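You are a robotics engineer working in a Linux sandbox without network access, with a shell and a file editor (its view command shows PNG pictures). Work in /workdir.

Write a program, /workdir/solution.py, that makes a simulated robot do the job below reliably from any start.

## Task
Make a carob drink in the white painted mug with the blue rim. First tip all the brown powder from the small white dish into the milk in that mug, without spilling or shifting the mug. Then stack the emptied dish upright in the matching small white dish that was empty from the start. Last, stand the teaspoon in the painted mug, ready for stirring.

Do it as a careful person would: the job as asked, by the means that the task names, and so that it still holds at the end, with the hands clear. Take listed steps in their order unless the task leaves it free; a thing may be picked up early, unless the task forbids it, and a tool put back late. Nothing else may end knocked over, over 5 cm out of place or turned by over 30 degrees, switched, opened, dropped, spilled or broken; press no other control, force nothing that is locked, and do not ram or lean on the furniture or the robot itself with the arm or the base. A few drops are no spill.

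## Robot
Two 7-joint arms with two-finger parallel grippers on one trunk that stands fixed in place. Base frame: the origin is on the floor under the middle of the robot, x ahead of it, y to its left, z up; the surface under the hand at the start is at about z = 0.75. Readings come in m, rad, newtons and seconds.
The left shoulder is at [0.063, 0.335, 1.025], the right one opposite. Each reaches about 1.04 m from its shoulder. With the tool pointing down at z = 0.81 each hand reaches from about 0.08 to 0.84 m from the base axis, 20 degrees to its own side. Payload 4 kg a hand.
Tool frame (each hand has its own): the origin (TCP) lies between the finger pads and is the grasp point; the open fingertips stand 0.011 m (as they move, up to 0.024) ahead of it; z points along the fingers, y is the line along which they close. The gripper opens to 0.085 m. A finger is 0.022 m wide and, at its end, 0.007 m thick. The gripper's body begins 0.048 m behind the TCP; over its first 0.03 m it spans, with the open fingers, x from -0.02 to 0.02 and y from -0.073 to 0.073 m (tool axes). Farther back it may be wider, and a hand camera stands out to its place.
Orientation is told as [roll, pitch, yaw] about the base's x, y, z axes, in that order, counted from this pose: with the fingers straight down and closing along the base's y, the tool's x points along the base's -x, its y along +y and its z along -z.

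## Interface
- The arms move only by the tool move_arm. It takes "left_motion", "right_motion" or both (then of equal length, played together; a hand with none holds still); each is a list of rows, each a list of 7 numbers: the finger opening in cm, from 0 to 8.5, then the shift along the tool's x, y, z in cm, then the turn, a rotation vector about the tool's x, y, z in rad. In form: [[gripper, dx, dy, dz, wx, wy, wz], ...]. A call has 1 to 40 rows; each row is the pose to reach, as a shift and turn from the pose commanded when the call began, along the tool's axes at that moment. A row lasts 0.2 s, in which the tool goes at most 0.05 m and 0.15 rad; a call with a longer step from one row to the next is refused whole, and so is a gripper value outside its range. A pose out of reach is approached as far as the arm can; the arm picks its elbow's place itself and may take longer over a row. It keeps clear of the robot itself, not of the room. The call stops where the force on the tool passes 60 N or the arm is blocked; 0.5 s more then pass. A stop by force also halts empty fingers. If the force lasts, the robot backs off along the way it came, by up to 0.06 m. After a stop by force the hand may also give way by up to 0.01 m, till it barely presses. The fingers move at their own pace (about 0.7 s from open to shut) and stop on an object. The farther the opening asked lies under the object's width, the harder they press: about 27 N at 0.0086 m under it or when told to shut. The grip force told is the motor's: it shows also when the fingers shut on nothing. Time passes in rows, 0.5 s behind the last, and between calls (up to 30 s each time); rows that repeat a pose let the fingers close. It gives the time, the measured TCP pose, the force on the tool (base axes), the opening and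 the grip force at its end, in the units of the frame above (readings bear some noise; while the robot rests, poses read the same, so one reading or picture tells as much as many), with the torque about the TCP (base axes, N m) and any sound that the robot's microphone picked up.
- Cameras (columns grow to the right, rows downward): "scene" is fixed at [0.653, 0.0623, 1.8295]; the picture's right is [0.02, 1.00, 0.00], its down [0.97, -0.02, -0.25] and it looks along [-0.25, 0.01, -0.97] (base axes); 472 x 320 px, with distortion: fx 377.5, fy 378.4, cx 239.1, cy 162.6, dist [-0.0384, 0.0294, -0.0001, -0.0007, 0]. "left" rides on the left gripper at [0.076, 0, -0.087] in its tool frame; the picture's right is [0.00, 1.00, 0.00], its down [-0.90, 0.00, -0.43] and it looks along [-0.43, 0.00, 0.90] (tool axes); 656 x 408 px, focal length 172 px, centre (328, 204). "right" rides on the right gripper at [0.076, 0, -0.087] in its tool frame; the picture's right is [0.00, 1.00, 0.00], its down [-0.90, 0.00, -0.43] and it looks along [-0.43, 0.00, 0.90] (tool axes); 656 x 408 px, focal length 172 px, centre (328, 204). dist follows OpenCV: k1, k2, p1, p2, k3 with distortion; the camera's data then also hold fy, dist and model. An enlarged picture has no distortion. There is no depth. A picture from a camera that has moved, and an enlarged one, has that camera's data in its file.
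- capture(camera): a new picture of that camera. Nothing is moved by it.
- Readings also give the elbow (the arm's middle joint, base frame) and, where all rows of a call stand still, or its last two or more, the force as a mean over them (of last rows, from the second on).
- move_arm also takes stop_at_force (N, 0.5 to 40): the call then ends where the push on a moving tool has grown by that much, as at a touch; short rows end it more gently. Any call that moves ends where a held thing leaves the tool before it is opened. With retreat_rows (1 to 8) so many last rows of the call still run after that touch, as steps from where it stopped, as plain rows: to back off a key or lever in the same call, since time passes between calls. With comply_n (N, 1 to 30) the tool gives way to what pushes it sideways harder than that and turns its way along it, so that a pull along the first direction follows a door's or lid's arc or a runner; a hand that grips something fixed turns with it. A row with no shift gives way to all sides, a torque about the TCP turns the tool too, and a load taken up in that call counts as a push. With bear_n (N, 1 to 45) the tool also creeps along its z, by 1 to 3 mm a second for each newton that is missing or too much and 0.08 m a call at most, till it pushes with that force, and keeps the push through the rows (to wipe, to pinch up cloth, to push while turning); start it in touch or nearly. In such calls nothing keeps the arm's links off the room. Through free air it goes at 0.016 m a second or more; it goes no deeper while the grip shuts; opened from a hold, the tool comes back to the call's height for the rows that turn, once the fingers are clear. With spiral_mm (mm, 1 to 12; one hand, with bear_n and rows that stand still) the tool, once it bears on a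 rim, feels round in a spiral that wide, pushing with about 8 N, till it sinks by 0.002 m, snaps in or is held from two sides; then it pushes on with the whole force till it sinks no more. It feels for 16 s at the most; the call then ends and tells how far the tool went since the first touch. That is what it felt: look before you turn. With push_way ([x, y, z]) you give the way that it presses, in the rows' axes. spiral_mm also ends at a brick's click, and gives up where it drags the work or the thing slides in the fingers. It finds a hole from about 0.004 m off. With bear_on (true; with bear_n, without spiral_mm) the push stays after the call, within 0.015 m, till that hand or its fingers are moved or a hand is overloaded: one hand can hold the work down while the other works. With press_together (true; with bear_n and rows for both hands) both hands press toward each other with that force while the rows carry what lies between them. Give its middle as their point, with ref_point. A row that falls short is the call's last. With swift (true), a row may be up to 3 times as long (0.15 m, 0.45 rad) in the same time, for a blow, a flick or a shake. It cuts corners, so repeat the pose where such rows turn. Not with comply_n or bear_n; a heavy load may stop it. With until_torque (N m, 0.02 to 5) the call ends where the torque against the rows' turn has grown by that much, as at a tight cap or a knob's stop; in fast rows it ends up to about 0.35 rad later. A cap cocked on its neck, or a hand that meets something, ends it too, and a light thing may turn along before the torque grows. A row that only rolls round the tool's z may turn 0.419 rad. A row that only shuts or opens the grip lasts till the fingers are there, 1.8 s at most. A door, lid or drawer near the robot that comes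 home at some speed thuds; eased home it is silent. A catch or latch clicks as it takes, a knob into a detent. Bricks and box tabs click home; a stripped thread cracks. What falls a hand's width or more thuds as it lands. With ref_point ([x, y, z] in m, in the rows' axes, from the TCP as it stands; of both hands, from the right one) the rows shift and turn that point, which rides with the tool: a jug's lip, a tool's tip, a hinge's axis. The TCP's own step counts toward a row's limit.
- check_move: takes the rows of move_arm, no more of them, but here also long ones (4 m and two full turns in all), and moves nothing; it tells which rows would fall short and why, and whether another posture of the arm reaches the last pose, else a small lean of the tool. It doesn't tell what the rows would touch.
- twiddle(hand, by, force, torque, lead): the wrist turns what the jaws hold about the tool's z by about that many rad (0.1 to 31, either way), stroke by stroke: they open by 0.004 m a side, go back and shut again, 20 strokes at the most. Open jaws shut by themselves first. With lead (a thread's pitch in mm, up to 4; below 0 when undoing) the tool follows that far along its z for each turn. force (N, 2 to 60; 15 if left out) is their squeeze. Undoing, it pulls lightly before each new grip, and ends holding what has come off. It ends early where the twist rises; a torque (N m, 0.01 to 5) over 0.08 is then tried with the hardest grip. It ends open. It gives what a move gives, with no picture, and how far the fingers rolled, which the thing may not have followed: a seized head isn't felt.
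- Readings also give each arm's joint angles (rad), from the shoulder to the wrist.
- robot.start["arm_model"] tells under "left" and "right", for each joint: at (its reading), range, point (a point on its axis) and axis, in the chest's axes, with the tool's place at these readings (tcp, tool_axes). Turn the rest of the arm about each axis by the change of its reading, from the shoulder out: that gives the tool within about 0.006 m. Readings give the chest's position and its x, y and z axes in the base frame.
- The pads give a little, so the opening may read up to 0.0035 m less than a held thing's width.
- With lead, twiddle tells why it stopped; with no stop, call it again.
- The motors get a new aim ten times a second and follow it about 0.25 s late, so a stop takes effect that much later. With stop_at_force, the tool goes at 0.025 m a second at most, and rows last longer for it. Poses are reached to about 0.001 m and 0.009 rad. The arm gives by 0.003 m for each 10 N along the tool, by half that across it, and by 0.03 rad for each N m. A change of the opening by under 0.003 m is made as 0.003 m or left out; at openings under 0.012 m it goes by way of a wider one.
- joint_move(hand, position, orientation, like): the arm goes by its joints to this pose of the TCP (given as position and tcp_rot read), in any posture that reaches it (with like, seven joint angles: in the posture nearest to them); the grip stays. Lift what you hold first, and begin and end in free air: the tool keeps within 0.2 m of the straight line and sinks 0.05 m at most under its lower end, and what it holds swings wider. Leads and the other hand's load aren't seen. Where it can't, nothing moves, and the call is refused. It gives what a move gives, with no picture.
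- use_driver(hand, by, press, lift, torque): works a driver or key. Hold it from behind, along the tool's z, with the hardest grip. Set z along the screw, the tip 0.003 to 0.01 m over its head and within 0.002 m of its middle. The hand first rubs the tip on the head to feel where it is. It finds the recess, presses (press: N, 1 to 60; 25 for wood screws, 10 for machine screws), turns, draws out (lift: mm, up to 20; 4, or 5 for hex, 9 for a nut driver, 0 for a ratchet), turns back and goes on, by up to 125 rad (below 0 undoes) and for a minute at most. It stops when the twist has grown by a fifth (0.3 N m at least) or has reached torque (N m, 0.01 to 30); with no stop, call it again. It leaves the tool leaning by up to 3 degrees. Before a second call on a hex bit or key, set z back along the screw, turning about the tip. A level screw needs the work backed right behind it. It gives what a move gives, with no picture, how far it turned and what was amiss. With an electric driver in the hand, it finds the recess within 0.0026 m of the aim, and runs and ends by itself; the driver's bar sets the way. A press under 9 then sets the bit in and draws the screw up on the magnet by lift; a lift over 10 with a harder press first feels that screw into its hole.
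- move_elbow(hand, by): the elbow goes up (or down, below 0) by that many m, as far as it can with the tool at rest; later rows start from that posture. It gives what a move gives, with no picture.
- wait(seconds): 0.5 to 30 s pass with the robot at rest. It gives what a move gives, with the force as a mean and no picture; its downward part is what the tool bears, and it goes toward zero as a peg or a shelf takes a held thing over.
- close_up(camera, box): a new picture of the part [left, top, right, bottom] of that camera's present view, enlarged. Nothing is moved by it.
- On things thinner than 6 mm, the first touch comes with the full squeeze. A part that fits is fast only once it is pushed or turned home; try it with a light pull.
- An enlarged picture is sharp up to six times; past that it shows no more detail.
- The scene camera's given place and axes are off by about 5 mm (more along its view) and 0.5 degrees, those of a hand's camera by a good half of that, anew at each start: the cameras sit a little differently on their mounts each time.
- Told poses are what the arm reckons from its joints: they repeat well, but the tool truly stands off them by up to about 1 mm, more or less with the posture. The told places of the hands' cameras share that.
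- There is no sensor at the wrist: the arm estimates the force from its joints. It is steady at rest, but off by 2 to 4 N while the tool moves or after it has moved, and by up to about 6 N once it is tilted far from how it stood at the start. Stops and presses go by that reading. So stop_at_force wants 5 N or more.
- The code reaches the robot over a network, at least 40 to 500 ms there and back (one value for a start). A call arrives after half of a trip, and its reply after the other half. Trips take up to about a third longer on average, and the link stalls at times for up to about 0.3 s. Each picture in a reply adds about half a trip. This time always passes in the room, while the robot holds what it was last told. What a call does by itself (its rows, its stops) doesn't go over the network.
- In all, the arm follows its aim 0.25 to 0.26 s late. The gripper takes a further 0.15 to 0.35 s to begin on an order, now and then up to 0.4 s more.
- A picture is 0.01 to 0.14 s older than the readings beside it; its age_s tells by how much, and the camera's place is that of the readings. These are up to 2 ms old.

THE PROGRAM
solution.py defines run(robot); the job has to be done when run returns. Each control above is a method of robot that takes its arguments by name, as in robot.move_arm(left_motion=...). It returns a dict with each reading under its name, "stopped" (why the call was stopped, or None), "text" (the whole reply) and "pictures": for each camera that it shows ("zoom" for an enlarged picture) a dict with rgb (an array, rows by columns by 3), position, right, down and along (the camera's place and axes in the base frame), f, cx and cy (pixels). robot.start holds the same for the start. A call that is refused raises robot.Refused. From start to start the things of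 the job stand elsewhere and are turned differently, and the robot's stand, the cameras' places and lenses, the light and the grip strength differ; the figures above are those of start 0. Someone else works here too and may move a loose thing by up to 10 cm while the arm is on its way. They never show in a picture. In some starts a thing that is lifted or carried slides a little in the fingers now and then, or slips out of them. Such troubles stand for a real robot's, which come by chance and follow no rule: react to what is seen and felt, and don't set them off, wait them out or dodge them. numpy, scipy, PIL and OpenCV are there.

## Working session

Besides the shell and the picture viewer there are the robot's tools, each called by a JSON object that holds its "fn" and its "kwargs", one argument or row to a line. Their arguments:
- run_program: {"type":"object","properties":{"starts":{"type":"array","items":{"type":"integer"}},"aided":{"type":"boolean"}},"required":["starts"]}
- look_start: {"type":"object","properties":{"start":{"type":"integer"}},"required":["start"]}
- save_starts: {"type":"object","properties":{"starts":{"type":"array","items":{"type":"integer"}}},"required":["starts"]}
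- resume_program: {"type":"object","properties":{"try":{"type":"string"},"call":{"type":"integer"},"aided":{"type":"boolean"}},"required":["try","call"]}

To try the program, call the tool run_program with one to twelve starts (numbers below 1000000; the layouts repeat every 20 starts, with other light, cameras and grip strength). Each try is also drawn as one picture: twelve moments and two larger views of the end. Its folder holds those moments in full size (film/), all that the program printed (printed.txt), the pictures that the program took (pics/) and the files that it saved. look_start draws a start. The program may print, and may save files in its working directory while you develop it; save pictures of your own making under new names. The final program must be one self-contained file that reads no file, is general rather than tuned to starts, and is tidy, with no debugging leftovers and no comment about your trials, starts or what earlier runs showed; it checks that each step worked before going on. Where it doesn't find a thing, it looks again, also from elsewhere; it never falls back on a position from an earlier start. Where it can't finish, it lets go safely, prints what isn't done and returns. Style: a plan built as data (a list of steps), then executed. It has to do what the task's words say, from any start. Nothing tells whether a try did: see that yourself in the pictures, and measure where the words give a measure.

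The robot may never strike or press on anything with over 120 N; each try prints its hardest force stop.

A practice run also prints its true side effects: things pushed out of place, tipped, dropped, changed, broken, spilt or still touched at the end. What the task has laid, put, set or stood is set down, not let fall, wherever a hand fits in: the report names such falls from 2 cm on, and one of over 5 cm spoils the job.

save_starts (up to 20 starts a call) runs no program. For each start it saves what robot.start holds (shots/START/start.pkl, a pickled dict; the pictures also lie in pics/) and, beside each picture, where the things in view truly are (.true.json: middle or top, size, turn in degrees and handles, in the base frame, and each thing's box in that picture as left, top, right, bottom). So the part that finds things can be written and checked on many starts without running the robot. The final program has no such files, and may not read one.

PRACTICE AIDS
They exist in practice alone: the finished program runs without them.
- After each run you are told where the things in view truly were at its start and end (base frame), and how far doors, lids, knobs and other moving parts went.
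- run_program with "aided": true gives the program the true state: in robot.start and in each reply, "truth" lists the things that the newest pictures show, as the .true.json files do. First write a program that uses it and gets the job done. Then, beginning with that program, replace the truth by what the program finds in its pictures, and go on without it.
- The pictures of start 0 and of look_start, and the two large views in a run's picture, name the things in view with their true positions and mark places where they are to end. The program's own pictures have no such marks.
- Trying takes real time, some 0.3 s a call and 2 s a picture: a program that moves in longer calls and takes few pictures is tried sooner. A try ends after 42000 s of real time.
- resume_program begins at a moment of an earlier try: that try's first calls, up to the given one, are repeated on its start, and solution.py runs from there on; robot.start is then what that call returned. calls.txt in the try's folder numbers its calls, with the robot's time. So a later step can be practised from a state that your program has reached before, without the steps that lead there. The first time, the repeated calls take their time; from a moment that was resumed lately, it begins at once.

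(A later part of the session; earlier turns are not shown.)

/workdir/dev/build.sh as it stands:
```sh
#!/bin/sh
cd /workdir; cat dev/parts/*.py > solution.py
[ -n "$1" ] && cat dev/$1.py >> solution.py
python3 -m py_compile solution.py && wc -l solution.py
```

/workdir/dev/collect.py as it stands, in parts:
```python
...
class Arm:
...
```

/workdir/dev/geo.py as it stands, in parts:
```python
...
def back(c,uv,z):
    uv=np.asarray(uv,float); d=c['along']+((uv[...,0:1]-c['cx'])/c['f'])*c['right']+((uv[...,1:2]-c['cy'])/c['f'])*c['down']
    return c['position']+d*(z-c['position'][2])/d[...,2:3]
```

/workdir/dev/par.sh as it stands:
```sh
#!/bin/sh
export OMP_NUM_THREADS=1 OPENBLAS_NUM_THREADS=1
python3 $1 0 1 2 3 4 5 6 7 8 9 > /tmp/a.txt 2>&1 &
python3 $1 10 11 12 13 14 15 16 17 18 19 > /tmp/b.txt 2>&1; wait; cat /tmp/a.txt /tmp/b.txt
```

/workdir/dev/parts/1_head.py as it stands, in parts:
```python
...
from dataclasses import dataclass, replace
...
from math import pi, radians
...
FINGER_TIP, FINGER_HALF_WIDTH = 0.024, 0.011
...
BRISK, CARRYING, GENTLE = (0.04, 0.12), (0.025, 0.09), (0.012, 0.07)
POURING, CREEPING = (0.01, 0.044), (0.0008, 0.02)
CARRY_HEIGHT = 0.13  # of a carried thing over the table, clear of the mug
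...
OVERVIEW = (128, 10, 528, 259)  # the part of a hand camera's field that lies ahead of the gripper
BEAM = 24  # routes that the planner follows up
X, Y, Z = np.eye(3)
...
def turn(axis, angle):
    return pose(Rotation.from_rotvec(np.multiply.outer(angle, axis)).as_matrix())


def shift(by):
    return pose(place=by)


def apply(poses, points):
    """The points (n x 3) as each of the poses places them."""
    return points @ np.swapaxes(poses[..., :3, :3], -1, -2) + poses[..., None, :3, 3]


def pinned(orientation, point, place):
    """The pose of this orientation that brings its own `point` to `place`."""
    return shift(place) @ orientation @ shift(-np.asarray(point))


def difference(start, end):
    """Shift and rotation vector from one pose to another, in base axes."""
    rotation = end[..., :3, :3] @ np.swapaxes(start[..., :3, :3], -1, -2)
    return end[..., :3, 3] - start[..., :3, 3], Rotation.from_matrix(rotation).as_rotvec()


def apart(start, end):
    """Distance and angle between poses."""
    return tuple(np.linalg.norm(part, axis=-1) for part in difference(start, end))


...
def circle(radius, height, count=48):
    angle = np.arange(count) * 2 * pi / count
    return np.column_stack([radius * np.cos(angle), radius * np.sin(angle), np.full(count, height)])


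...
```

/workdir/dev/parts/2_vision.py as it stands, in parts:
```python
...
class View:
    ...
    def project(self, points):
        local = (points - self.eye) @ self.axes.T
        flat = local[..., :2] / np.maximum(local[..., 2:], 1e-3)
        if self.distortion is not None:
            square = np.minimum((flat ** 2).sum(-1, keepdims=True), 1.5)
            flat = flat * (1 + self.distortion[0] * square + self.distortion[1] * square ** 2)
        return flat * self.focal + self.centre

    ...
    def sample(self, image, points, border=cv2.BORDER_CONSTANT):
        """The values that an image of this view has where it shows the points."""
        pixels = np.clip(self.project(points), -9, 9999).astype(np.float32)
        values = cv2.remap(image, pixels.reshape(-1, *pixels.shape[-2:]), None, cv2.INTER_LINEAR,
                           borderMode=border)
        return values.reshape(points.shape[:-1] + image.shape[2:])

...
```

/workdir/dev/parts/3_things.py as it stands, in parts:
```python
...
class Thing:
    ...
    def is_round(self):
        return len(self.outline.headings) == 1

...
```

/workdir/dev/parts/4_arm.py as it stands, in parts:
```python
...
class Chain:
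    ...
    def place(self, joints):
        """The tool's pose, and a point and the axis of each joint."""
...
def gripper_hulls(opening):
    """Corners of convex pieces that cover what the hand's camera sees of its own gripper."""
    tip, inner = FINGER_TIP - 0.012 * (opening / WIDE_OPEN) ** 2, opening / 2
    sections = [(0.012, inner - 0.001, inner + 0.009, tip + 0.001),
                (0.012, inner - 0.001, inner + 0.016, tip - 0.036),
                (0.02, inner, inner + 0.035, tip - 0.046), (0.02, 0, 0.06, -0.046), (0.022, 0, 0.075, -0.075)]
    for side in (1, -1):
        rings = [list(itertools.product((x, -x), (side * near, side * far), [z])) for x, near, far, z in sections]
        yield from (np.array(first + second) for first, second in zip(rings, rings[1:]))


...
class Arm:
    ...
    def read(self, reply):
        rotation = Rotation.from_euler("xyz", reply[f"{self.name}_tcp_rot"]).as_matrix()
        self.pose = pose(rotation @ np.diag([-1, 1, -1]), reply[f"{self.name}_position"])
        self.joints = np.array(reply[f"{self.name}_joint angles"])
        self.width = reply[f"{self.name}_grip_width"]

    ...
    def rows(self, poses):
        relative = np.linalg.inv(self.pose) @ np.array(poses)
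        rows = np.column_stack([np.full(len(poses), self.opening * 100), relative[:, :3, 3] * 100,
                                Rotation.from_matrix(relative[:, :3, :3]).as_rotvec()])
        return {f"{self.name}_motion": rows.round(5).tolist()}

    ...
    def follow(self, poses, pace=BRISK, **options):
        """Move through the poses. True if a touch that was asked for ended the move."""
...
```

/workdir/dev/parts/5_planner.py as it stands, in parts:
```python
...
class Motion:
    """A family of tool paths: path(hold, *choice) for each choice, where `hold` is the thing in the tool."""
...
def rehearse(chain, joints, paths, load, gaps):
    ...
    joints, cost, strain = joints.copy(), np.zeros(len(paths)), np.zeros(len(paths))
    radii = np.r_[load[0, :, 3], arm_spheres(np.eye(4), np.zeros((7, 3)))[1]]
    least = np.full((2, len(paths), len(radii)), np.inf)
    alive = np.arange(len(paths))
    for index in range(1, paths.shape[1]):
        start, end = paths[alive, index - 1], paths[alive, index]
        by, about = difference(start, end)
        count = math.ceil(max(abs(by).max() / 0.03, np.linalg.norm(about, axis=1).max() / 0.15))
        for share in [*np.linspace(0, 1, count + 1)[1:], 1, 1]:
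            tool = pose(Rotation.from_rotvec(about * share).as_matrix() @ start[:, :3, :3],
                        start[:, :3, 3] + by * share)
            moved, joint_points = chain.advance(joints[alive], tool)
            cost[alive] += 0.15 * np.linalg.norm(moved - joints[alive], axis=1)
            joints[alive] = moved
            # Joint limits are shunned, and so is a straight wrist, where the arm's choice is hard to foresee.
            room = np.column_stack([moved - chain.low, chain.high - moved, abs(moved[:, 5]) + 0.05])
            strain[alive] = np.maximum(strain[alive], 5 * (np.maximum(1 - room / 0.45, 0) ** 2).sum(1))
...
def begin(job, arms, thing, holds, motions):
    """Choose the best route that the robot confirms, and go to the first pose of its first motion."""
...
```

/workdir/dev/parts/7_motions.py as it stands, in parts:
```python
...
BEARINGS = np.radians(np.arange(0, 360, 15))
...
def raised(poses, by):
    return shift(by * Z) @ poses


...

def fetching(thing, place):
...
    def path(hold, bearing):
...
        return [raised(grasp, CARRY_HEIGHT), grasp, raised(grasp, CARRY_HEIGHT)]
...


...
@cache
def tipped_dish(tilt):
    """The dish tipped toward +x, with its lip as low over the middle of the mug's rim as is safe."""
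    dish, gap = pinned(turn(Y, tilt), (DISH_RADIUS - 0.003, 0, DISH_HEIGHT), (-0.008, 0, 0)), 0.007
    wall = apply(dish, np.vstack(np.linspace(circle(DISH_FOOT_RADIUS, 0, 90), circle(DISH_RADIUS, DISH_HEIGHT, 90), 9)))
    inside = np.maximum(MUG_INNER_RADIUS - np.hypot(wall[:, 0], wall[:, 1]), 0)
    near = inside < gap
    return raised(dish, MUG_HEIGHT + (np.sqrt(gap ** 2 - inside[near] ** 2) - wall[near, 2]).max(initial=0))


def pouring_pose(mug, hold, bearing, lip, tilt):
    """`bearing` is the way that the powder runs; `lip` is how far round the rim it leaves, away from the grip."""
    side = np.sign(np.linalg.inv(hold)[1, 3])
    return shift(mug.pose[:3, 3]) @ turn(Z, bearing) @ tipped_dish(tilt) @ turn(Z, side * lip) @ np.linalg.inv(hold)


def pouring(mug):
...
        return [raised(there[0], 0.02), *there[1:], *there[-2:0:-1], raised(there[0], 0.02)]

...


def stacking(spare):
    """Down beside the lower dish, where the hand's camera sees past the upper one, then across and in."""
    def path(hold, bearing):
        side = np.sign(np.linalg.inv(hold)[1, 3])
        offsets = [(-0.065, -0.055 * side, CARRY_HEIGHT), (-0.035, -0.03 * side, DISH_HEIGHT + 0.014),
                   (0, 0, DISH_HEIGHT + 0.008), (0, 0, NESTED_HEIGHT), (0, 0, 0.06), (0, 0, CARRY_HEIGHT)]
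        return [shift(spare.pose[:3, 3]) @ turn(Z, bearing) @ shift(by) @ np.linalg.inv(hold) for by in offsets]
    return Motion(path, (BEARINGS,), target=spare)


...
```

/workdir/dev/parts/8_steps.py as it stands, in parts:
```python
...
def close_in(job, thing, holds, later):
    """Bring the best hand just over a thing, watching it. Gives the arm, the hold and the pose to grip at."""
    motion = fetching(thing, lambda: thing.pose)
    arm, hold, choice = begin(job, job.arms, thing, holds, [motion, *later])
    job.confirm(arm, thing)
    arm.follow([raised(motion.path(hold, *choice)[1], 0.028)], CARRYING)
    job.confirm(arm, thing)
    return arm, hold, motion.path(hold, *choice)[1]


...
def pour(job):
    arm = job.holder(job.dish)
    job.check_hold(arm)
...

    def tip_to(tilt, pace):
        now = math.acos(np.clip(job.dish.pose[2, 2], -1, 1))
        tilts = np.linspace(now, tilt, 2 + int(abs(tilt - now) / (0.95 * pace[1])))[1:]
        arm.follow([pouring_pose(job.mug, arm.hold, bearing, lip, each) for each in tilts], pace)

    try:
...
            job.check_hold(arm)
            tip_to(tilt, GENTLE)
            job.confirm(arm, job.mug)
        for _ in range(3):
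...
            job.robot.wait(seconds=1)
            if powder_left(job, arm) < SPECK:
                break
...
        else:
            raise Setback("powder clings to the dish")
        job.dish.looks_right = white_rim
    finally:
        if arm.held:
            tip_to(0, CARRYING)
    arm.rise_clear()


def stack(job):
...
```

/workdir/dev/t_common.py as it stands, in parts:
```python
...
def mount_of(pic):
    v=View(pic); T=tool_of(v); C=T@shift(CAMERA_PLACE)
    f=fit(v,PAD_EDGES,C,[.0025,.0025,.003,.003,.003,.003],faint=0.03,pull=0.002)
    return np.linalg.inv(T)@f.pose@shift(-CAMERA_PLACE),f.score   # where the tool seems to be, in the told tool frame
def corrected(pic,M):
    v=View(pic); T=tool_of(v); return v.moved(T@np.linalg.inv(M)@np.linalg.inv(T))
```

View /workdir/pics/m_pour.png

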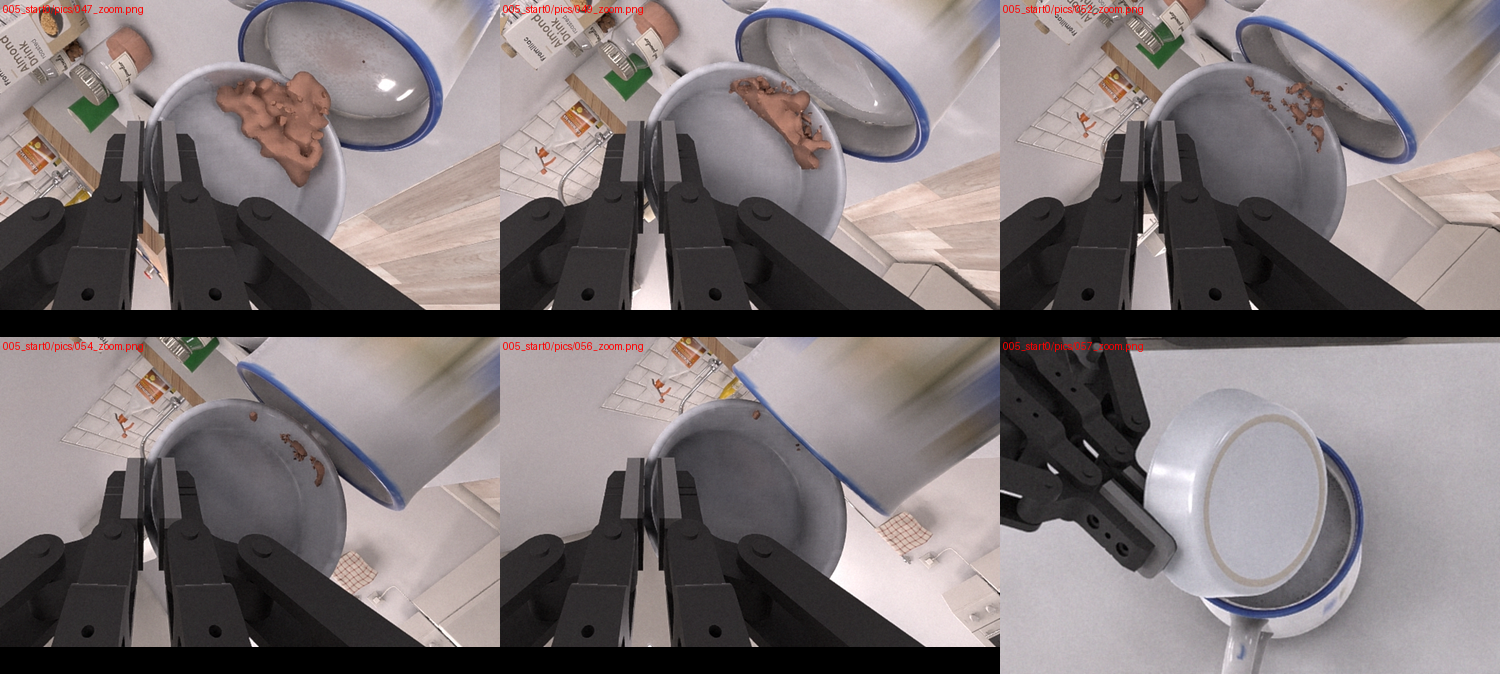

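```bash
cd /workdir; python3 - <<'E'
p='dev/parts/7_motions.py'; s=open(p).read()
s=s.replace("POUR_TILTS = np.radians([0, 40, 70, 110, 150])\n","")
a=s.index('def pouring(mug)'); b=s.index('def stacking')
s=s[:a]+'''def pouring(mug):
    """Over the mug, tipping as far as the arm comfortably can, and back."""
    def path(hold, bearing, lip, farthest):
        there = [pouring_pose(mug, hold, bearing, lip, share * farthest) for share in np.linspace(0, 1, 5)]
        return [raised(there[0], 0.02), *there[1:], *there[-2:0:-1], raised(there[0], 0.02)]

    def dislike(bearing, lip, farthest):
        return abs(lip - radians(45)) + 40 * (radians(146) - farthest) ** 2
    return Motion(path, (BEARINGS, np.radians([15, 35, 55, 80]), np.radians([120, 132, 143])), dislike, mug)


'''+s[b:]
s=s.replace('''def tipped_dish(tilt):
''','''@partial(np.vectorize, signature="()->(4,4)")
@cache
def tipped_dish(tilt):
''')
a=s.index('def fetching'); b=s.index('@partial(np.vectorize')
s=s[:a]+'''def fetching(thing, place):
    """Straight down to the thing at place(), and up again. Jaws that shut a little askew square a handle up."""
    def path(hold, bearing):
        grasp = np.linalg.inv(hold)
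        pivot = np.zeros(3) if thing.is_round() else (grasp @ [0, 0, FINGER_TIP, 1])[:3]
        grasp = place() @ pinned(turn(Z, bearing), pivot, pivot) @ grasp
        return [raised(grasp, CARRY_HEIGHT), grasp, raised(grasp, CARRY_HEIGHT)]
    if thing.is_round():
        return Motion(path, (BEARINGS,))
    return Motion(path, (np.radians([-10, -5, 0, 5, 10]),), lambda bearing: 25 * abs(bearing))


'''+s[b:]
open(p,'w').write(s)
p='dev/parts/1_head.py'; s=open(p).read(); s=s.replace("from functools import partial","from functools import cache, partial").replace("BEAM = 14","BEAM = 24"); open(p,'w').write(s)
p='dev/parts/5_planner.py'; s=open(p).read(); s=s.replace("[1:], 1]:","[1:], 1, 1]:"); open(p,'w').write(s)
p='dev/parts/8_steps.py'; s=open(p).read()
s=s.replace("_, _, choice = begin(job, [arm], job.dish, [(0, arm.hold)], [pouring(job.mug), stacking(job.spare)])","_, _, (bearing, lip, farthest) = begin(job, [arm], job.dish, [(0, arm.hold)], [pouring(job.mug), stacking(job.spare)])")
s=s.replace("arm.hold, *choice, each)","arm.hold, bearing, lip, each)").replace("for tilt in POUR_TILTS[1:3]:","for tilt in np.radians([40, 65]):").replace("tip_to(POUR_TILTS[-1], POURING)","tip_to(farthest, POURING)").replace("tip_to(POUR_TILTS[3], CARRYING)","tip_to(farthest - radians(25), CARRYING)")
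open(p,'w').write(s)
E
dev/par.sh dev/t_plan.py
```

```text
 0 dish right hold5 cost 4.1 [75] [120  35 143] [75] 14s | spoon left hold4 cost 3.0 [0] [225  75] 2s
 1 dish right hold3 cost 5.5 [90] [135  35 132] [45] 13s | spoon right hold4 cost 2.1 [0] [135  75] 1s
 2 dish right hold5 cost 15.4 [60] [135  35 143] [45] 11s | spoon right hold4 cost 2.2 [0] [150  75] 1s
 3 dish right hold5 cost 4.3 [75] [120  15 143] [90] 14s | spoon right hold3 cost 6.7 [0] [285  75] 1s
 4 dish left hold4 cost 3.4 [300] [240  35 143] [315] 13s | spoon right hold3 cost 2.9 [0] [300  75] 2s
 5 dish right hold3 cost 5.5 [135] [135  35 143] [30] 14s | spoon right hold3 cost 2.8 [0] [300  75] 2s
 6 dish left hold4 cost 3.3 [300] [240  35 143] [300] 14s | spoon right hold4 cost 2.3 [0] [135  75] 2s
 7 dish right hold3 cost 4.5 [105] [135  35 143] [75] 15s | spoon right hold3 cost 8.1 [0] [210  70] 1s
 8 dish left hold4 cost 3.4 [240] [225  35 143] [285] 14s | spoon left hold4 cost 2.8 [0] [210  75] 1s
 9 dish left hold4 cost 3.4 [300] [240  35 143] [330] 14s | spoon left hold3 cost 2.6 [0] [225  75] 3s
10 dish right hold5 cost 4.4 [75] [105  55 143] [45] 10s | spoon right hold1 cost 14.1 [0] [135  75] 0s
11 dish right hold3 cost 3.9 [135] [120  35 143] [60] 13s | spoon left hold3 cost 5.6 [0] [165  75] 2s
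12 dish right hold5 cost 3.7 [90] [105  35 143] [75] 13s | spoon right hold2 cost 14.0 [-10] [105  70] 0s
13 dish left hold2 cost 4.0 [285] [240  35 143] [315] 13s | spoon right hold4 cost 2.1 [0] [150  75] 1s
14 dish left hold2 cost 4.5 [270] [240  35 143] [330] 13s | spoon right hold3 cost 2.7 [0] [135  75] 1s
15 dish left hold2 cost 5.3 [15] [240  35 143] [30] 9s | spoon right hold3 cost 2.7 [0] [285  75] 1s
16 dish right hold3 cost 4.3 [90] [120  35 143] [90] 13s | spoon right hold3 cost 2.3 [0] [135  75] 1s
17 dish right hold0 cost 14.5 [30] [300  55 132] [105] 10s | spoon right hold2 cost 4.2 [0] [300  75] 0s
18 dish left hold0 cost 31.0 [255] [225  55 132] [45] 12s | spoon right hold3 cost 8.8 [0] [240  75] 1s
19 dish right hold5 cost 10.1 [90] [120  35 143] [345] 12s | spoon right hold2 cost 13.9 [0] [225  70] 1s
```

```bash
cd /workdir; cat > dev/debug.py <<'E'


# ======================= dev-only instrumentation
import time as _time, traceback as _tb
np.set_printoptions(precision=3, suppress=True, linewidth=200)
_L = []; _S = {'truth': [], 't': 0, 'tiles': [], 'fit': None}
def _log(*a): _L.append(f"{_S['t']:6.1f} " + ' '.join(str(x) for x in a))
class _Spy:
    def __init__(s, r): s._r = r; s.start = r.start; s.Refused = r.Refused; s.n = 0
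    def __getattr__(s, k):
        f = getattr(s._r, k)
        def g(**kw):
            r = f(**kw); s.n += 1; _S['n'] = s.n; _S['r'] = r
            _S['truth'] = r.get('truth', _S['truth']); _S['t'] = r.get('time_s', _S['t'])
            if k == 'check_move' and 'fall short' in r['text']: _log('CHECK', r['text'][:200].replace('\n', ' '))
            if k == 'move_arm':
                ex = [l for l in r['text'].split('\n') if not l.startswith(('left_', 'right_', 'time_s', 'chest', 'left joints', 'right joints'))]
                h = 'left' if 'left_motion' in kw else 'right'
                if ex: _log(f'#{s.n}', 'EXTRA', ' '.join(ex)[:110], r[h + '_position'], 'F', r[h + '_force'], 'w', r[h + '_grip_width'])
            return r
        return g
def _err(thing, P):
    nm = {'painted mug': 'painted mug', 'teaspoon': 'teaspoon'}.get(thing.name, 'small dish'); out = []
    for t in _S['truth']:
        if t['name'] != nm: continue
        c = np.array(t['centre'], float); y = radians(t['yaw'])
        if nm == 'painted mug': c -= 0.0185 * np.array([math.cos(y), math.sin(y), 0])
        e = (P @ [0, 0, {'painted mug': .051, 'teaspoon': .007}.get(nm, .013), 1])[:3] - c
        out.append((np.linalg.norm(e), f"err {(e*1000).round(1)} tilt {math.degrees(math.acos(min(1,P[2,2]))):.1f}/{t['tilt']}"))
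    return min(out)[1] if out else f"at {P[:3,3]} tilt {math.degrees(math.acos(min(1,P[2,2]))):.1f}"
_fit0 = fit
def fit(view, outline, *a, **k):
    f = _fit0(view, outline, *a, **k); _S['fit'] = (view, outline, f); return f
def _tile(label, view=None):
    v, o, f = _S['fit']; im = np.clip(np.exp((view or v).log) - 16, 0, 255).astype(np.uint8)
    im[(view or v).clear < .5, 2] = 140
    if view is None:
        for u in v.project(apply(f.pose, o.points)): cv2.circle(im, tuple(int(x) for x in np.clip(u, -99, 9999).round()), 1, (255, 0, 0), -1)
    im = cv2.resize(im, (328, 204), interpolation=cv2.INTER_AREA); cv2.putText(im, f"#{_S['n']} {label}", (2, 12), 0, .42, (0, 160, 0), 1, cv2.LINE_AA); _S['tiles'].append(im)
_ex0 = Job.examine
def _ex(s, camera, thing, guess, play):
    P = _ex0(s, camera, thing, guess, play); f = _S['fit'][2]
    _log(f"#{_S['n']} see {thing.name} by {camera.name}: {'ok' if P is not None else 'NO'} {f.score:.2f}/{f.seen:.2f} d={apart(f.pose,guess)[0]*1000:.1f}", _err(thing, f.pose)); _tile(f'{thing.name} {f.score:.2f}/{f.seen:.2f}'); return P
Job.examine = _ex
_ch0 = Job.check_hold
def _ch(s, arm):
    h = arm.hold; t = arm.held
    try: return _ch0(s, arm)
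    finally:
        f = _S['fit'][2]; d, w = difference(h, np.linalg.inv(arm.pose) @ f.pose)
        _log(f"#{_S['n']} hold {f.score:.2f}/{f.seen:.2f} w={arm.width} d={(d*1000).round(1)} r={np.degrees(w).round(1)}", _err(t, f.pose)); _tile(f'hold {f.score:.2f}/{f.seen:.2f}')
Job.check_hold = _ch
_cf0 = Arm.can_follow; _br0 = best_routes; _b0 = begin
def best_routes(*a):
    t = _time.process_time(); R = _br0(*a); _S['cpu'] = _time.process_time() - t
    for r in R: _S['route'] = r; yield r
def begin(job, arms, thing, holds, motions):
    out = _b0(job, arms, thing, holds, motions); r = _S['route']
    _log(f"#{_S['n']} ROUTE", thing and thing.name, r.arm.name, f'hold{[i for i,h in enumerate(holds) if h[1] is r.hold][0]} cost {r.cost:.1f}', *[np.degrees(c).round().astype(int) for c, _ in r.legs], f"{_S['cpu']:.0f}s q", r.arm.joints.round(2)); return out
_lk0 = Job.look
def _lk(s, *a, **k): _S['view'] = _lk0(s, *a, **k); return _S['view']
Job.look = _lk
def _watch(name, label):
    f0 = globals().get(name)
    def f(*a, **k):
        v = f0(*a, **k); _log(f"#{_S['n']}", name, label(v)); _tile(f'{name} {label(v)}', _S['view']); return v
    if f0: globals()[name] = f
_watch('powder_left', lambda v: f'{v*1e6:.1f}mm2')
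_watch('spoon_in_mug', str)
_print = print
def print(*a): _log('PRINT', *a); _print(*a)
_run0 = run
def run(robot):
    try: _run0(_Spy(robot))
    except Exception: _print(_tb.format_exc()[-900:])
    finally:
        open('log.txt', 'w').write('\n'.join(_L) + '\n'); T = _S['tiles'][-40:]
        if T:
            T += [np.zeros_like(T[0])] * (-len(T) % 5)
            cv2.imwrite('looks.png', np.vstack([np.hstack(T[i:i+5]) for i in range(0, len(T), 5)])[..., ::-1])
E
dev/build.sh debug
```

```text
1200 solution.py
```

{"fn": "run_program", "kwargs": {
  "starts": [4],
  "aided": true
}}

```text
start 4: the program ran to its end; ended at 90 s after 50 calls; force stops 0; side effects: none; picture: runs/013_start4/film.png
truly, at the start (base frame, m): small dish middle [0.637, 0.214, 0.763], turned 110.0 degrees; painted mug middle [0.525, 0.053, 0.801], turned -83.0 degrees; small dish middle [0.813, 0.105, 0.763], turned -113.0 degrees; teaspoon middle [0.59, -0.258, 0.757], turned -19.0 degrees
truly, at the end (base frame, m): small dish middle [0.812, 0.109, 0.785], turned 127.0 degrees; painted mug middle [0.525, 0.053, 0.801], turned -83.0 degrees; small dish middle [0.813, 0.105, 0.763], turned -112.0 degrees; teaspoon middle [0.59, -0.258, 0.757], turned -19.0 degrees; lid middle [0.889, 0.275, 0.849], turned -75.0 degrees; carob jar middle [0.889, 0.275, 0.801], turned -75.0 degrees; lid middle [1.054, 0.29, 0.951], turned -78.0 degrees; almond drink carton middle [1.054, 0.29, 0.851], turned -78.0 degrees; syrup bottle flip lid middle [1.129, 0.12, 0.921], turned to -0.0 degrees (shut 0.0, open 150.0); syrup bottle middle [1.129, 0.12, 0.833], turned -96.0 degrees; lid middle [1.134, 0.015, 0.844], turned -80.0 degrees; spice jar middle [1.134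, 0.015, 0.8], turned -80.0 degrees; kitchen scale middle [0.809, 0.5, 0.759], turned -87.0 degrees; lid middle [1.104, 0.43, 0.859], turned -82.0 degrees; almonds jar middle [1.104, 0.43, 0.806], turned -82.0 degrees
truly, parts that move: kitchen scale tare button slides from 0 (shut) to 2 (open) mm: -0 at the start, -0 to -0 on the way, -0 at the end; syrup bottle flip lid turns from 0 (shut) to 150 (open) degrees: -0 at the start, -0 to -0 on the way, -0 at the end
stack the emptied dish in the other one: the dish did not stay on the other one
stack the emptied dish in the other one: no clear way is within reach
stack the emptied dish in the other one: no clear way is within reach
stack the emptied dish in the other one: no clear way is within reach
stack the emptied dish in the other one: no clear way is within reach
Not done: stack the emptied dish in the other one; clear the hands from the dishes; pick up the teaspoon; stand the teaspoon in the mug; clear the hands from the mug
```

```bash
cd /workdir; cat runs/013_start4/log.txt
```

```text
   6.8 #4 ROUTE None left hold0 cost 0.4 [0] 0s q [-0.99 -0.11  0.05  2.13 -0.89  1.27  1.9 ]
  12.7 #6 ROUTE None right hold0 cost 0.4 [0] 0s q [-0.96 -0.11  0.09  2.13 -0.89  1.27  1.91]
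  12.7 #10 see painted mug by left: ok 0.94/1.00 d=0.5 err [-1.   3.5  0. ] tilt 0.0/0
  12.7 #11 see empty dish by left: ok 0.63/1.00 d=0.7 err [-3.2  3.5  0. ] tilt 0.0/0
  12.7 #12 see powder dish by left: ok 0.77/1.00 d=1.0 err [-1.   2.3  0. ] tilt 0.0/0
  12.7 #13 see teaspoon by right: ok 0.73/1.00 d=1.8 err [-3.2  1.9  0. ] tilt 0.0/0
  36.7 #15 ROUTE powder dish left hold4 cost 3.4 [300] [240  35 143] [315] 12s q [-0.48  0.86 -0.3   1.56 -1.05  0.94  1.99]
  36.7 #16 see powder dish by left: ok 0.68/0.38 d=7.6 err [-3.2 -5.1  0. ] tilt 0.0/0
  38.9 #18 see powder dish by left: ok 0.65/0.62 d=2.6 err [-1.  -3.7  0. ] tilt 0.0/0
  43.4 #22 hold 0.90/0.52 w=0.0064 d=[-5.3  2.6 -0.2] r=[-0.1 -1.1  0. ] err [-1.7 -4.1 -5.1] tilt 1.0/3
  45.7 #24 hold 0.90/0.52 w=0.0064 d=[-0.  -0.1  0.3] r=[0.4 0.1 0. ] err [-1.3 -5.1 -6.1] tilt 0.9/3
  48.8 #26 ROUTE powder dish left hold0 cost 2.2 [240  35 143] [315] 0s q [-0.32  0.89 -0.35  1.5  -0.86  1.11  2.  ]
  48.8 #27 hold 0.90/0.54 w=0.0064 d=[ 0.5 -0.2 -1.3] r=[-1.2 -2.3  0.3] err [-2.7 -2.8 -3.9] tilt 2.0/3
  52.1 #29 see painted mug by left: ok 0.82/0.69 d=4.1 err [ 1.3  0.1 -0. ] tilt 0.0/0
  52.1 #30 hold 0.97/0.54 w=0.0064 d=[1.7 0.9 1.9] r=[ 0.8  0.1 -0.9] err [-0.8 -2.1 -6.3] tilt 39.5/35
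  55.3 #32 see painted mug by left: ok 0.93/0.73 d=1.1 err [ 0.9 -0.9 -0. ] tilt 0.0/0
  64.8 #35 powder_left 0.0mm2
  75.6 #39 ROUTE powder dish left hold0 cost 0.6 [315] 0s q [-0.35  0.9  -0.47  1.6  -1.46  0.5   2.13]
  75.6 #40 hold 0.81/0.55 w=0.0064 d=[-1.8 -0.9 -0. ] r=[0.5 0.2 0.4] err [ 0.2 -6.1 -5.6] tilt 0.4/5
  75.6 #41 see empty dish by left: ok 0.77/0.60 d=4.1 err [-0.5  0.5  0. ] tilt 0.0/0
  78.3 #43 hold 0.90/0.52 w=0.0064 d=[-0.6  0.4 -0.3] r=[-0.  -0.7 -0. ] err [ 0.8 -5.8 -5. ] tilt 0.5/5
  78.3 #44 see empty dish by left: ok 0.65/0.50 d=2.0 err [-2.4  0.8  0. ] tilt 0.0/0
  84.9 #46 EXTRA stopped in row 18 (left hand): the force on the tool changed by as much as was asked; the commanded pose now l [0.8316, 0.1472, 0.8098] F [1.0, -1.2, 4.4] w 0.0064
  88.0 #49 see powder dish by left: NO 0.56/0.49 d=2.4 err [-0.4 -1.3 -2.3] tilt 1.5/11
  88.0 PRINT stack the emptied dish in the other one: the dish did not stay on the other one
  89.9 PRINT stack the emptied dish in the other one: no clear way is within reach
  89.9 PRINT stack the emptied dish in the other one: no clear way is within reach
  89.9 PRINT stack the emptied dish in the other one: no clear way is within reach
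  89.9 PRINT stack the emptied dish in the other one: no clear way is within reach
  89.9 PRINT Not done: stack the emptied dish in the other one; clear the hands from the dishes; pick up the teaspoon; stand the teaspoon in the mug; clear the hands from the mug
```

View /workdir/runs/013_start4/looks.png

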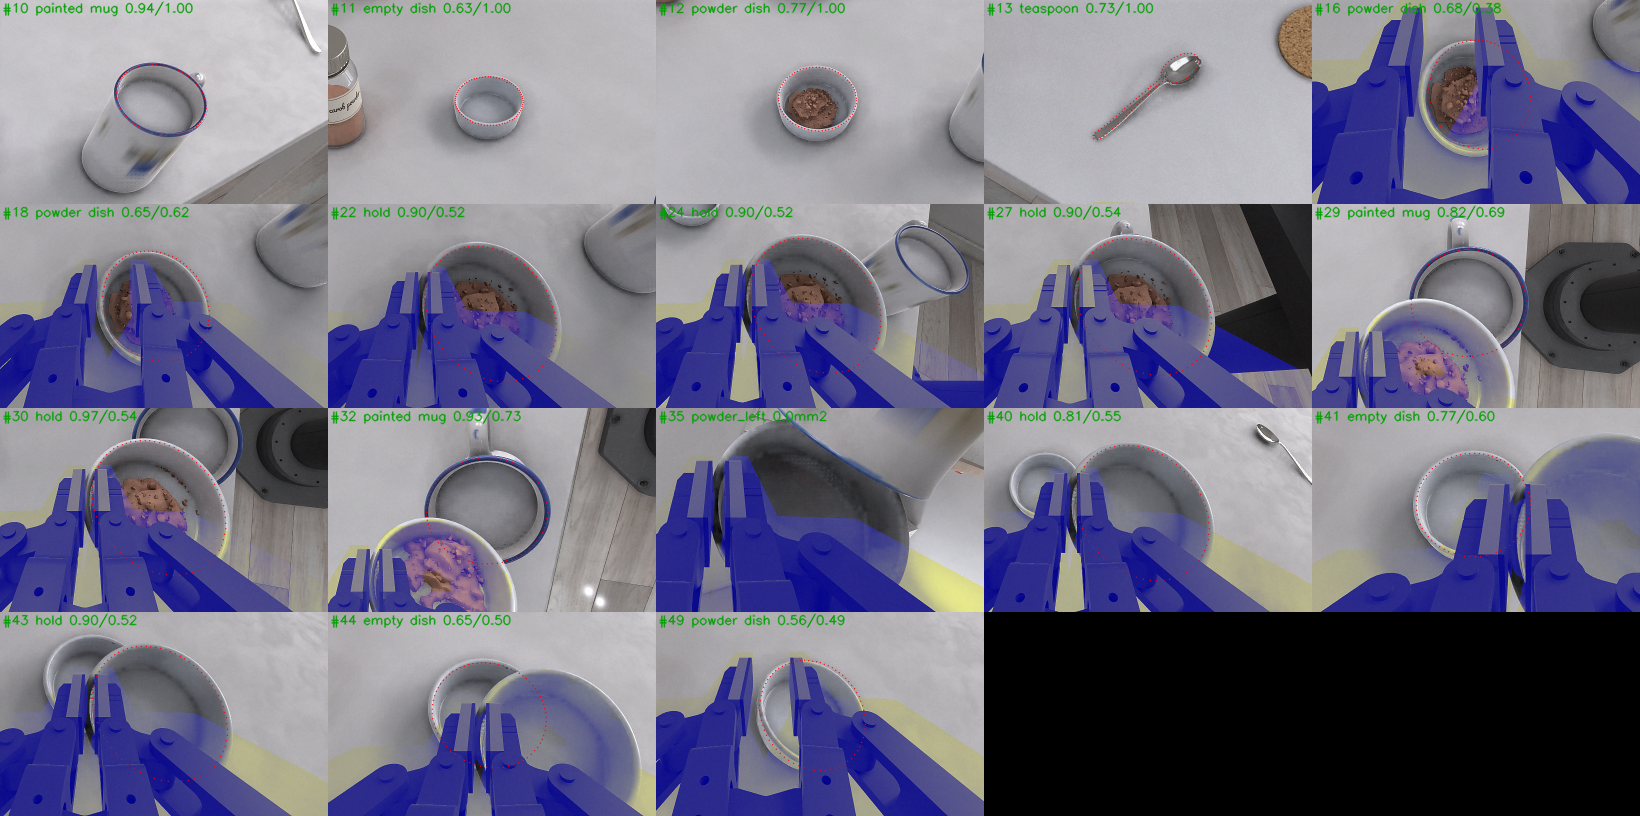

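```bash
cd /workdir; ls runs/013_start4/pics | grep png | tr '\n' ' '; cat >> dev/t_common.py <<'E'
import json
def load(p):
    p=p.replace('.png',''); j=json.load(open(p+'.json')); j['rgb']=np.array(Image.open(p+'.png').convert('RGB')); return j
def unroll(v,rgb,P,z=0.0245,r0=.030,r1=.050):
    r,a=np.meshgrid(np.arange(r1,r0,-.0001),np.arange(0,2*pi,2*pi/720),indexing='ij')
    return v.sample(rgb,apply(P,np.stack([r*np.cos(a),r*np.sin(a),0*r+z],-1).reshape(-1,3)).reshape(*r.shape,3)).copy()
E
cat > /tmp/u.py <<'E'
exec(open('/workdir/dev/t_common.py').read())
Z_=sorted(glob.glob('runs/013_start4/pics/*zoom.png')); M,sc=mount_of(load(Z_[0])); print(M[:3,3],sc,len(Z_))
A=shift([.637,.214,.75]); B=shift([.813,.105,.75]); rows=[]
for i,P in [(3,B),(4,A),(6,A),(7,A),(16,B),(18,B)]:
    j=load(Z_[i]); im=unroll(corrected(j,M),j['rgb'],P); im=np.clip((im.astype(float)-90)*2,0,255).astype(np.uint8); im[75,::4]=(255,0,0); im[115,::4]=(255,0,0); rows.append(im)
top=np.vstack([np.hstack(rows[i:i+2]) for i in (0,2,4)])
bot=np.hstack([cv2.resize(load(Z_[i])['rgb'],(720,448)) for i in (8,18)])
Image.fromarray(np.vstack([top,bot])).save('pics/unroll.png')
E
python3 /tmp/u.py
```

```text
000_left.png 000_right.png 000_scene.png 001_zoom.png 002_zoom.png 009_zoom.png 010_zoom.png 011_scene.png 012_zoom.png 013_zoom.png 014_zoom.png 015_zoom.png 020_zoom.png 023_zoom.png 027_zoom.png 030_zoom.png 033_zoom.png 036_zoom.png 037_zoom.png 039_zoom.png 043_zoom.png 049_zoom.png 050_zoom.png 053_zoom.png 054_zoom.png 060_zoom.png [ 0.0002 -0.0033 -0.0006] 0.9799825976330606 22
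```

View /workdir/pics/unroll.png

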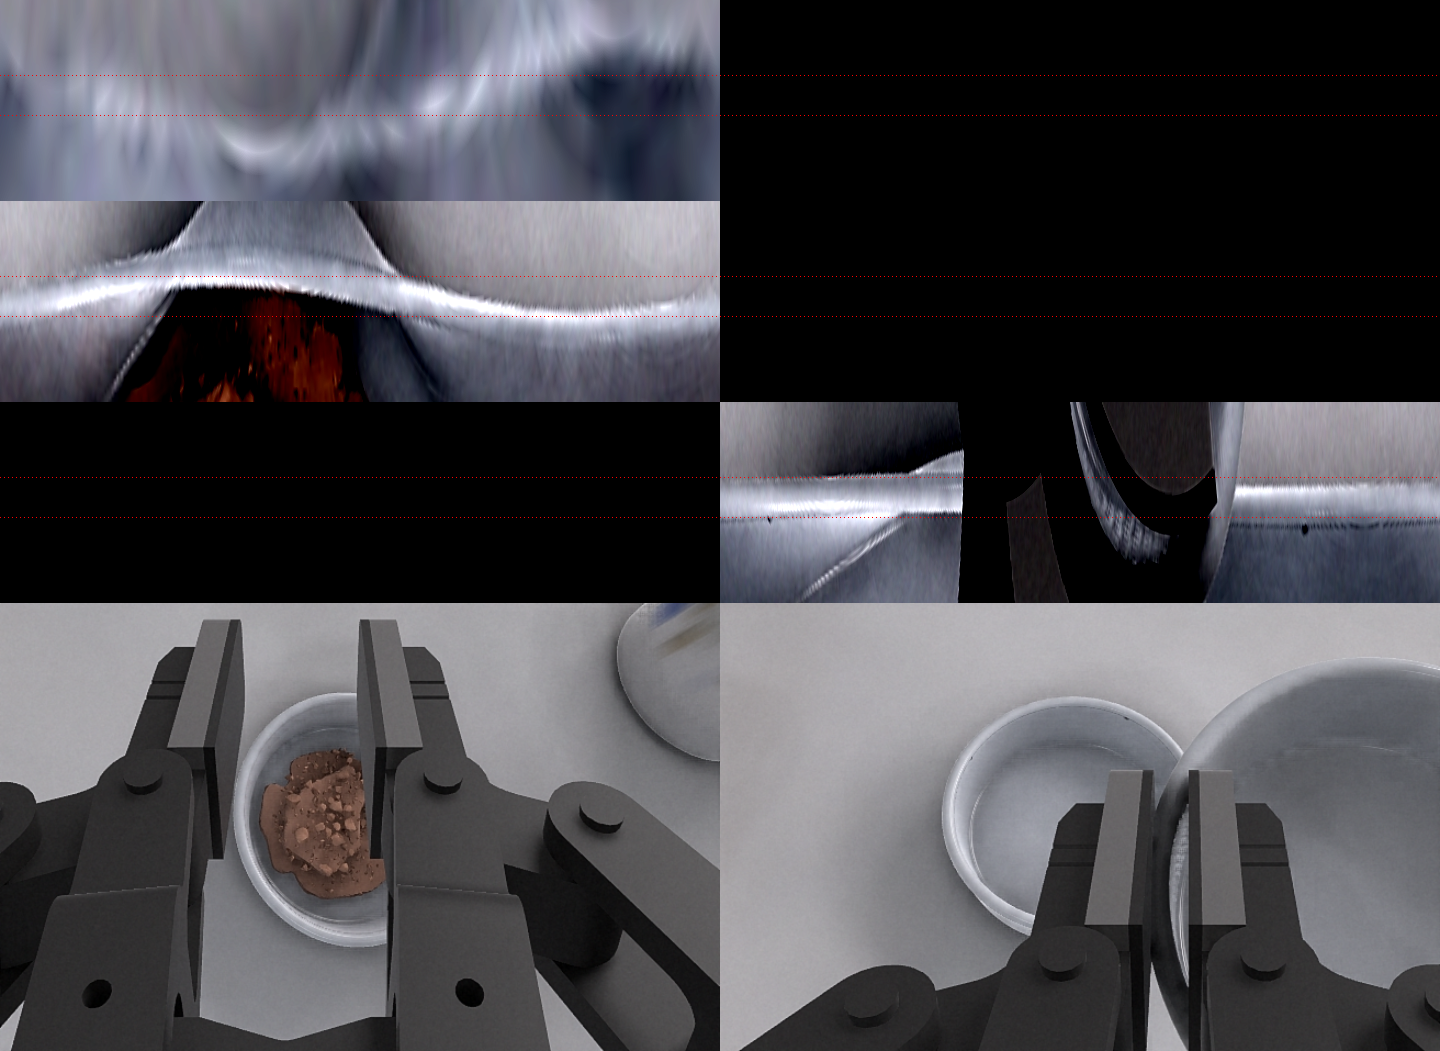

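```bash
cd /workdir; python3 - <<'E'
p='dev/parts/7_motions.py'; s=open(p).read()
a=s.index('def fetching'); b=s.index('@partial(np.vectorize')
s=s[:a]+'''def fetching(thing, place):
    """From where the fingers hide none of the thing at place(), to just over it, down, and up again."""
    def path(hold, bearing):
        grasp = np.linalg.inv(hold)
        pivot = np.zeros(3) if thing.is_round() else (grasp @ [0, 0, FINGER_TIP, 1])[:3]
        offsets = [(-0.09 if thing.is_round() else -0.03, 0, 0.11), (0, 0, 0.028), (0, 0, 0), (0, 0, CARRY_HEIGHT)]
        return [place() @ pinned(turn(Z, bearing), pivot, pivot) @ shift(by) @ grasp for by in offsets]
    if thing.is_round():
        return Motion(path, (BEARINGS,))
    # Jaws that shut a little askew on a handle square it up.
    return Motion(path, (np.radians([-10, -5, 0, 5, 10]),), lambda bearing: 25 * abs(bearing))


'''+s[b:]
s=s.replace("[(-0.065, -0.055 * side, CARRY_HEIGHT), (-0.035, -0.03 * side,","[(-0.11, -0.05 * side, CARRY_HEIGHT), (-0.055, -0.035 * side,")
open(p,'w').write(s)
p='dev/parts/8_steps.py'; s=open(p).read()
s=s.replace("arm.follow([raised(motion.path(hold, *choice)[1], 0.028)], CARRYING)","arm.follow([motion.path(hold, *choice)[1]], CARRYING)").replace("return arm, hold, motion.path(hold, *choice)[1]","return arm, hold, motion.path(hold, *choice)[2]")
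open(p,'w').write(s)
p='dev/parts/4_arm.py'; s=open(p).read()
s=s.replace("(0.02, inner, inner + 0.035, tip - 0.046), (0.02, 0, 0.06, -0.046), (0.022, 0, 0.075, -0.075)]","(0.017, inner, inner + 0.03, tip - 0.044), (0.016, 0, 0.05 + inner / 2, -0.046),\n                (0.02, 0, 0.073, -0.075)]")
open(p,'w').write(s)
p='dev/debug.py'; s=open(p).read()
s=s.replace("f = _fit0(view, outline, *a, **k); _S['fit'] = (view, outline, f); return f","f = _fit0(view, outline, *a, **k); _S['fit'] = (view, outline, f); _S['args'] = (a, k); return f\n_D = []\ndef _keep(kind, thing, arm):\n    v, o, f = _S['fit']; d = dict(v.__dict__); d['log'] = np.clip(np.exp(v.log) - 16, 0, 255).round().astype(np.uint8); d['clear'] = np.packbits(v.clear > .5)\n    if _S['truth']: _D.append(dict(kind=kind, name=thing.name, view=d, args=_S['args'], truth=_S['truth'], n=_S['n'], pose=f.pose, tool=arm and arm.pose, hold=arm and arm.hold))")
s=s.replace("P = _ex0(s, camera, thing, guess, play); f = _S['fit'][2]","P = _ex0(s, camera, thing, guess, play); f = _S['fit'][2]; _keep('see', thing, camera.arm)")
s=s.replace("        f = _S['fit'][2]; d, w","        _keep('hold', t, arm); f = _S['fit'][2]; d, w")
s=s.replace("        if T:\n","        if _D: import pickle; pickle.dump(_D, open('fits.pkl', 'wb'))\n        if T:\n")
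open(p,'w').write(s)
E
cp dev/debug.py dev/debug_truth.py; cat >> dev/debug_truth.py <<'E'
# data collection: positions corrected by the truth
def _true(thing, P):
    nm = {'painted mug': 'painted mug', 'teaspoon': 'teaspoon'}.get(thing.name, 'small dish')
    T = [t for t in _S['truth'] if t['name'] == nm]
    return min(T, key=lambda t: np.linalg.norm(t['centre'] - (P @ [0, 0, .013, 1])[:3])) if T else None
_ex1 = Job.examine
def _ex2(s, camera, thing, guess, play):
    P = _ex1(s, camera, thing, guess, play); t = _true(thing, guess)
    if 'dish' in thing.name and t and math.dist(t['centre'][:2], guess[:2, 3]) < .02 and (P is not None or thing.pose is not None):
        return shift([*t['centre'][:2], guess[2, 3]])
    return P
Job.examine = _ex2
_ch1 = Job.check_hold
def _ch2(s, arm):
    h = arm.hold
    try: _ch1(s, arm)
    except Setback: pass
    if 'dish' in arm.held.name:
        P = arm.pose @ h; t = _true(arm.held, P); P[:3, 3] += t['centre'] - (P @ [0, 0, .013, 1])[:3]
        arm.held.pose, arm.hold = P, np.linalg.inv(arm.pose) @ P
Job.check_hold = _ch2
E
dev/build.sh debug_truth
```

```text
1228 solution.py
```

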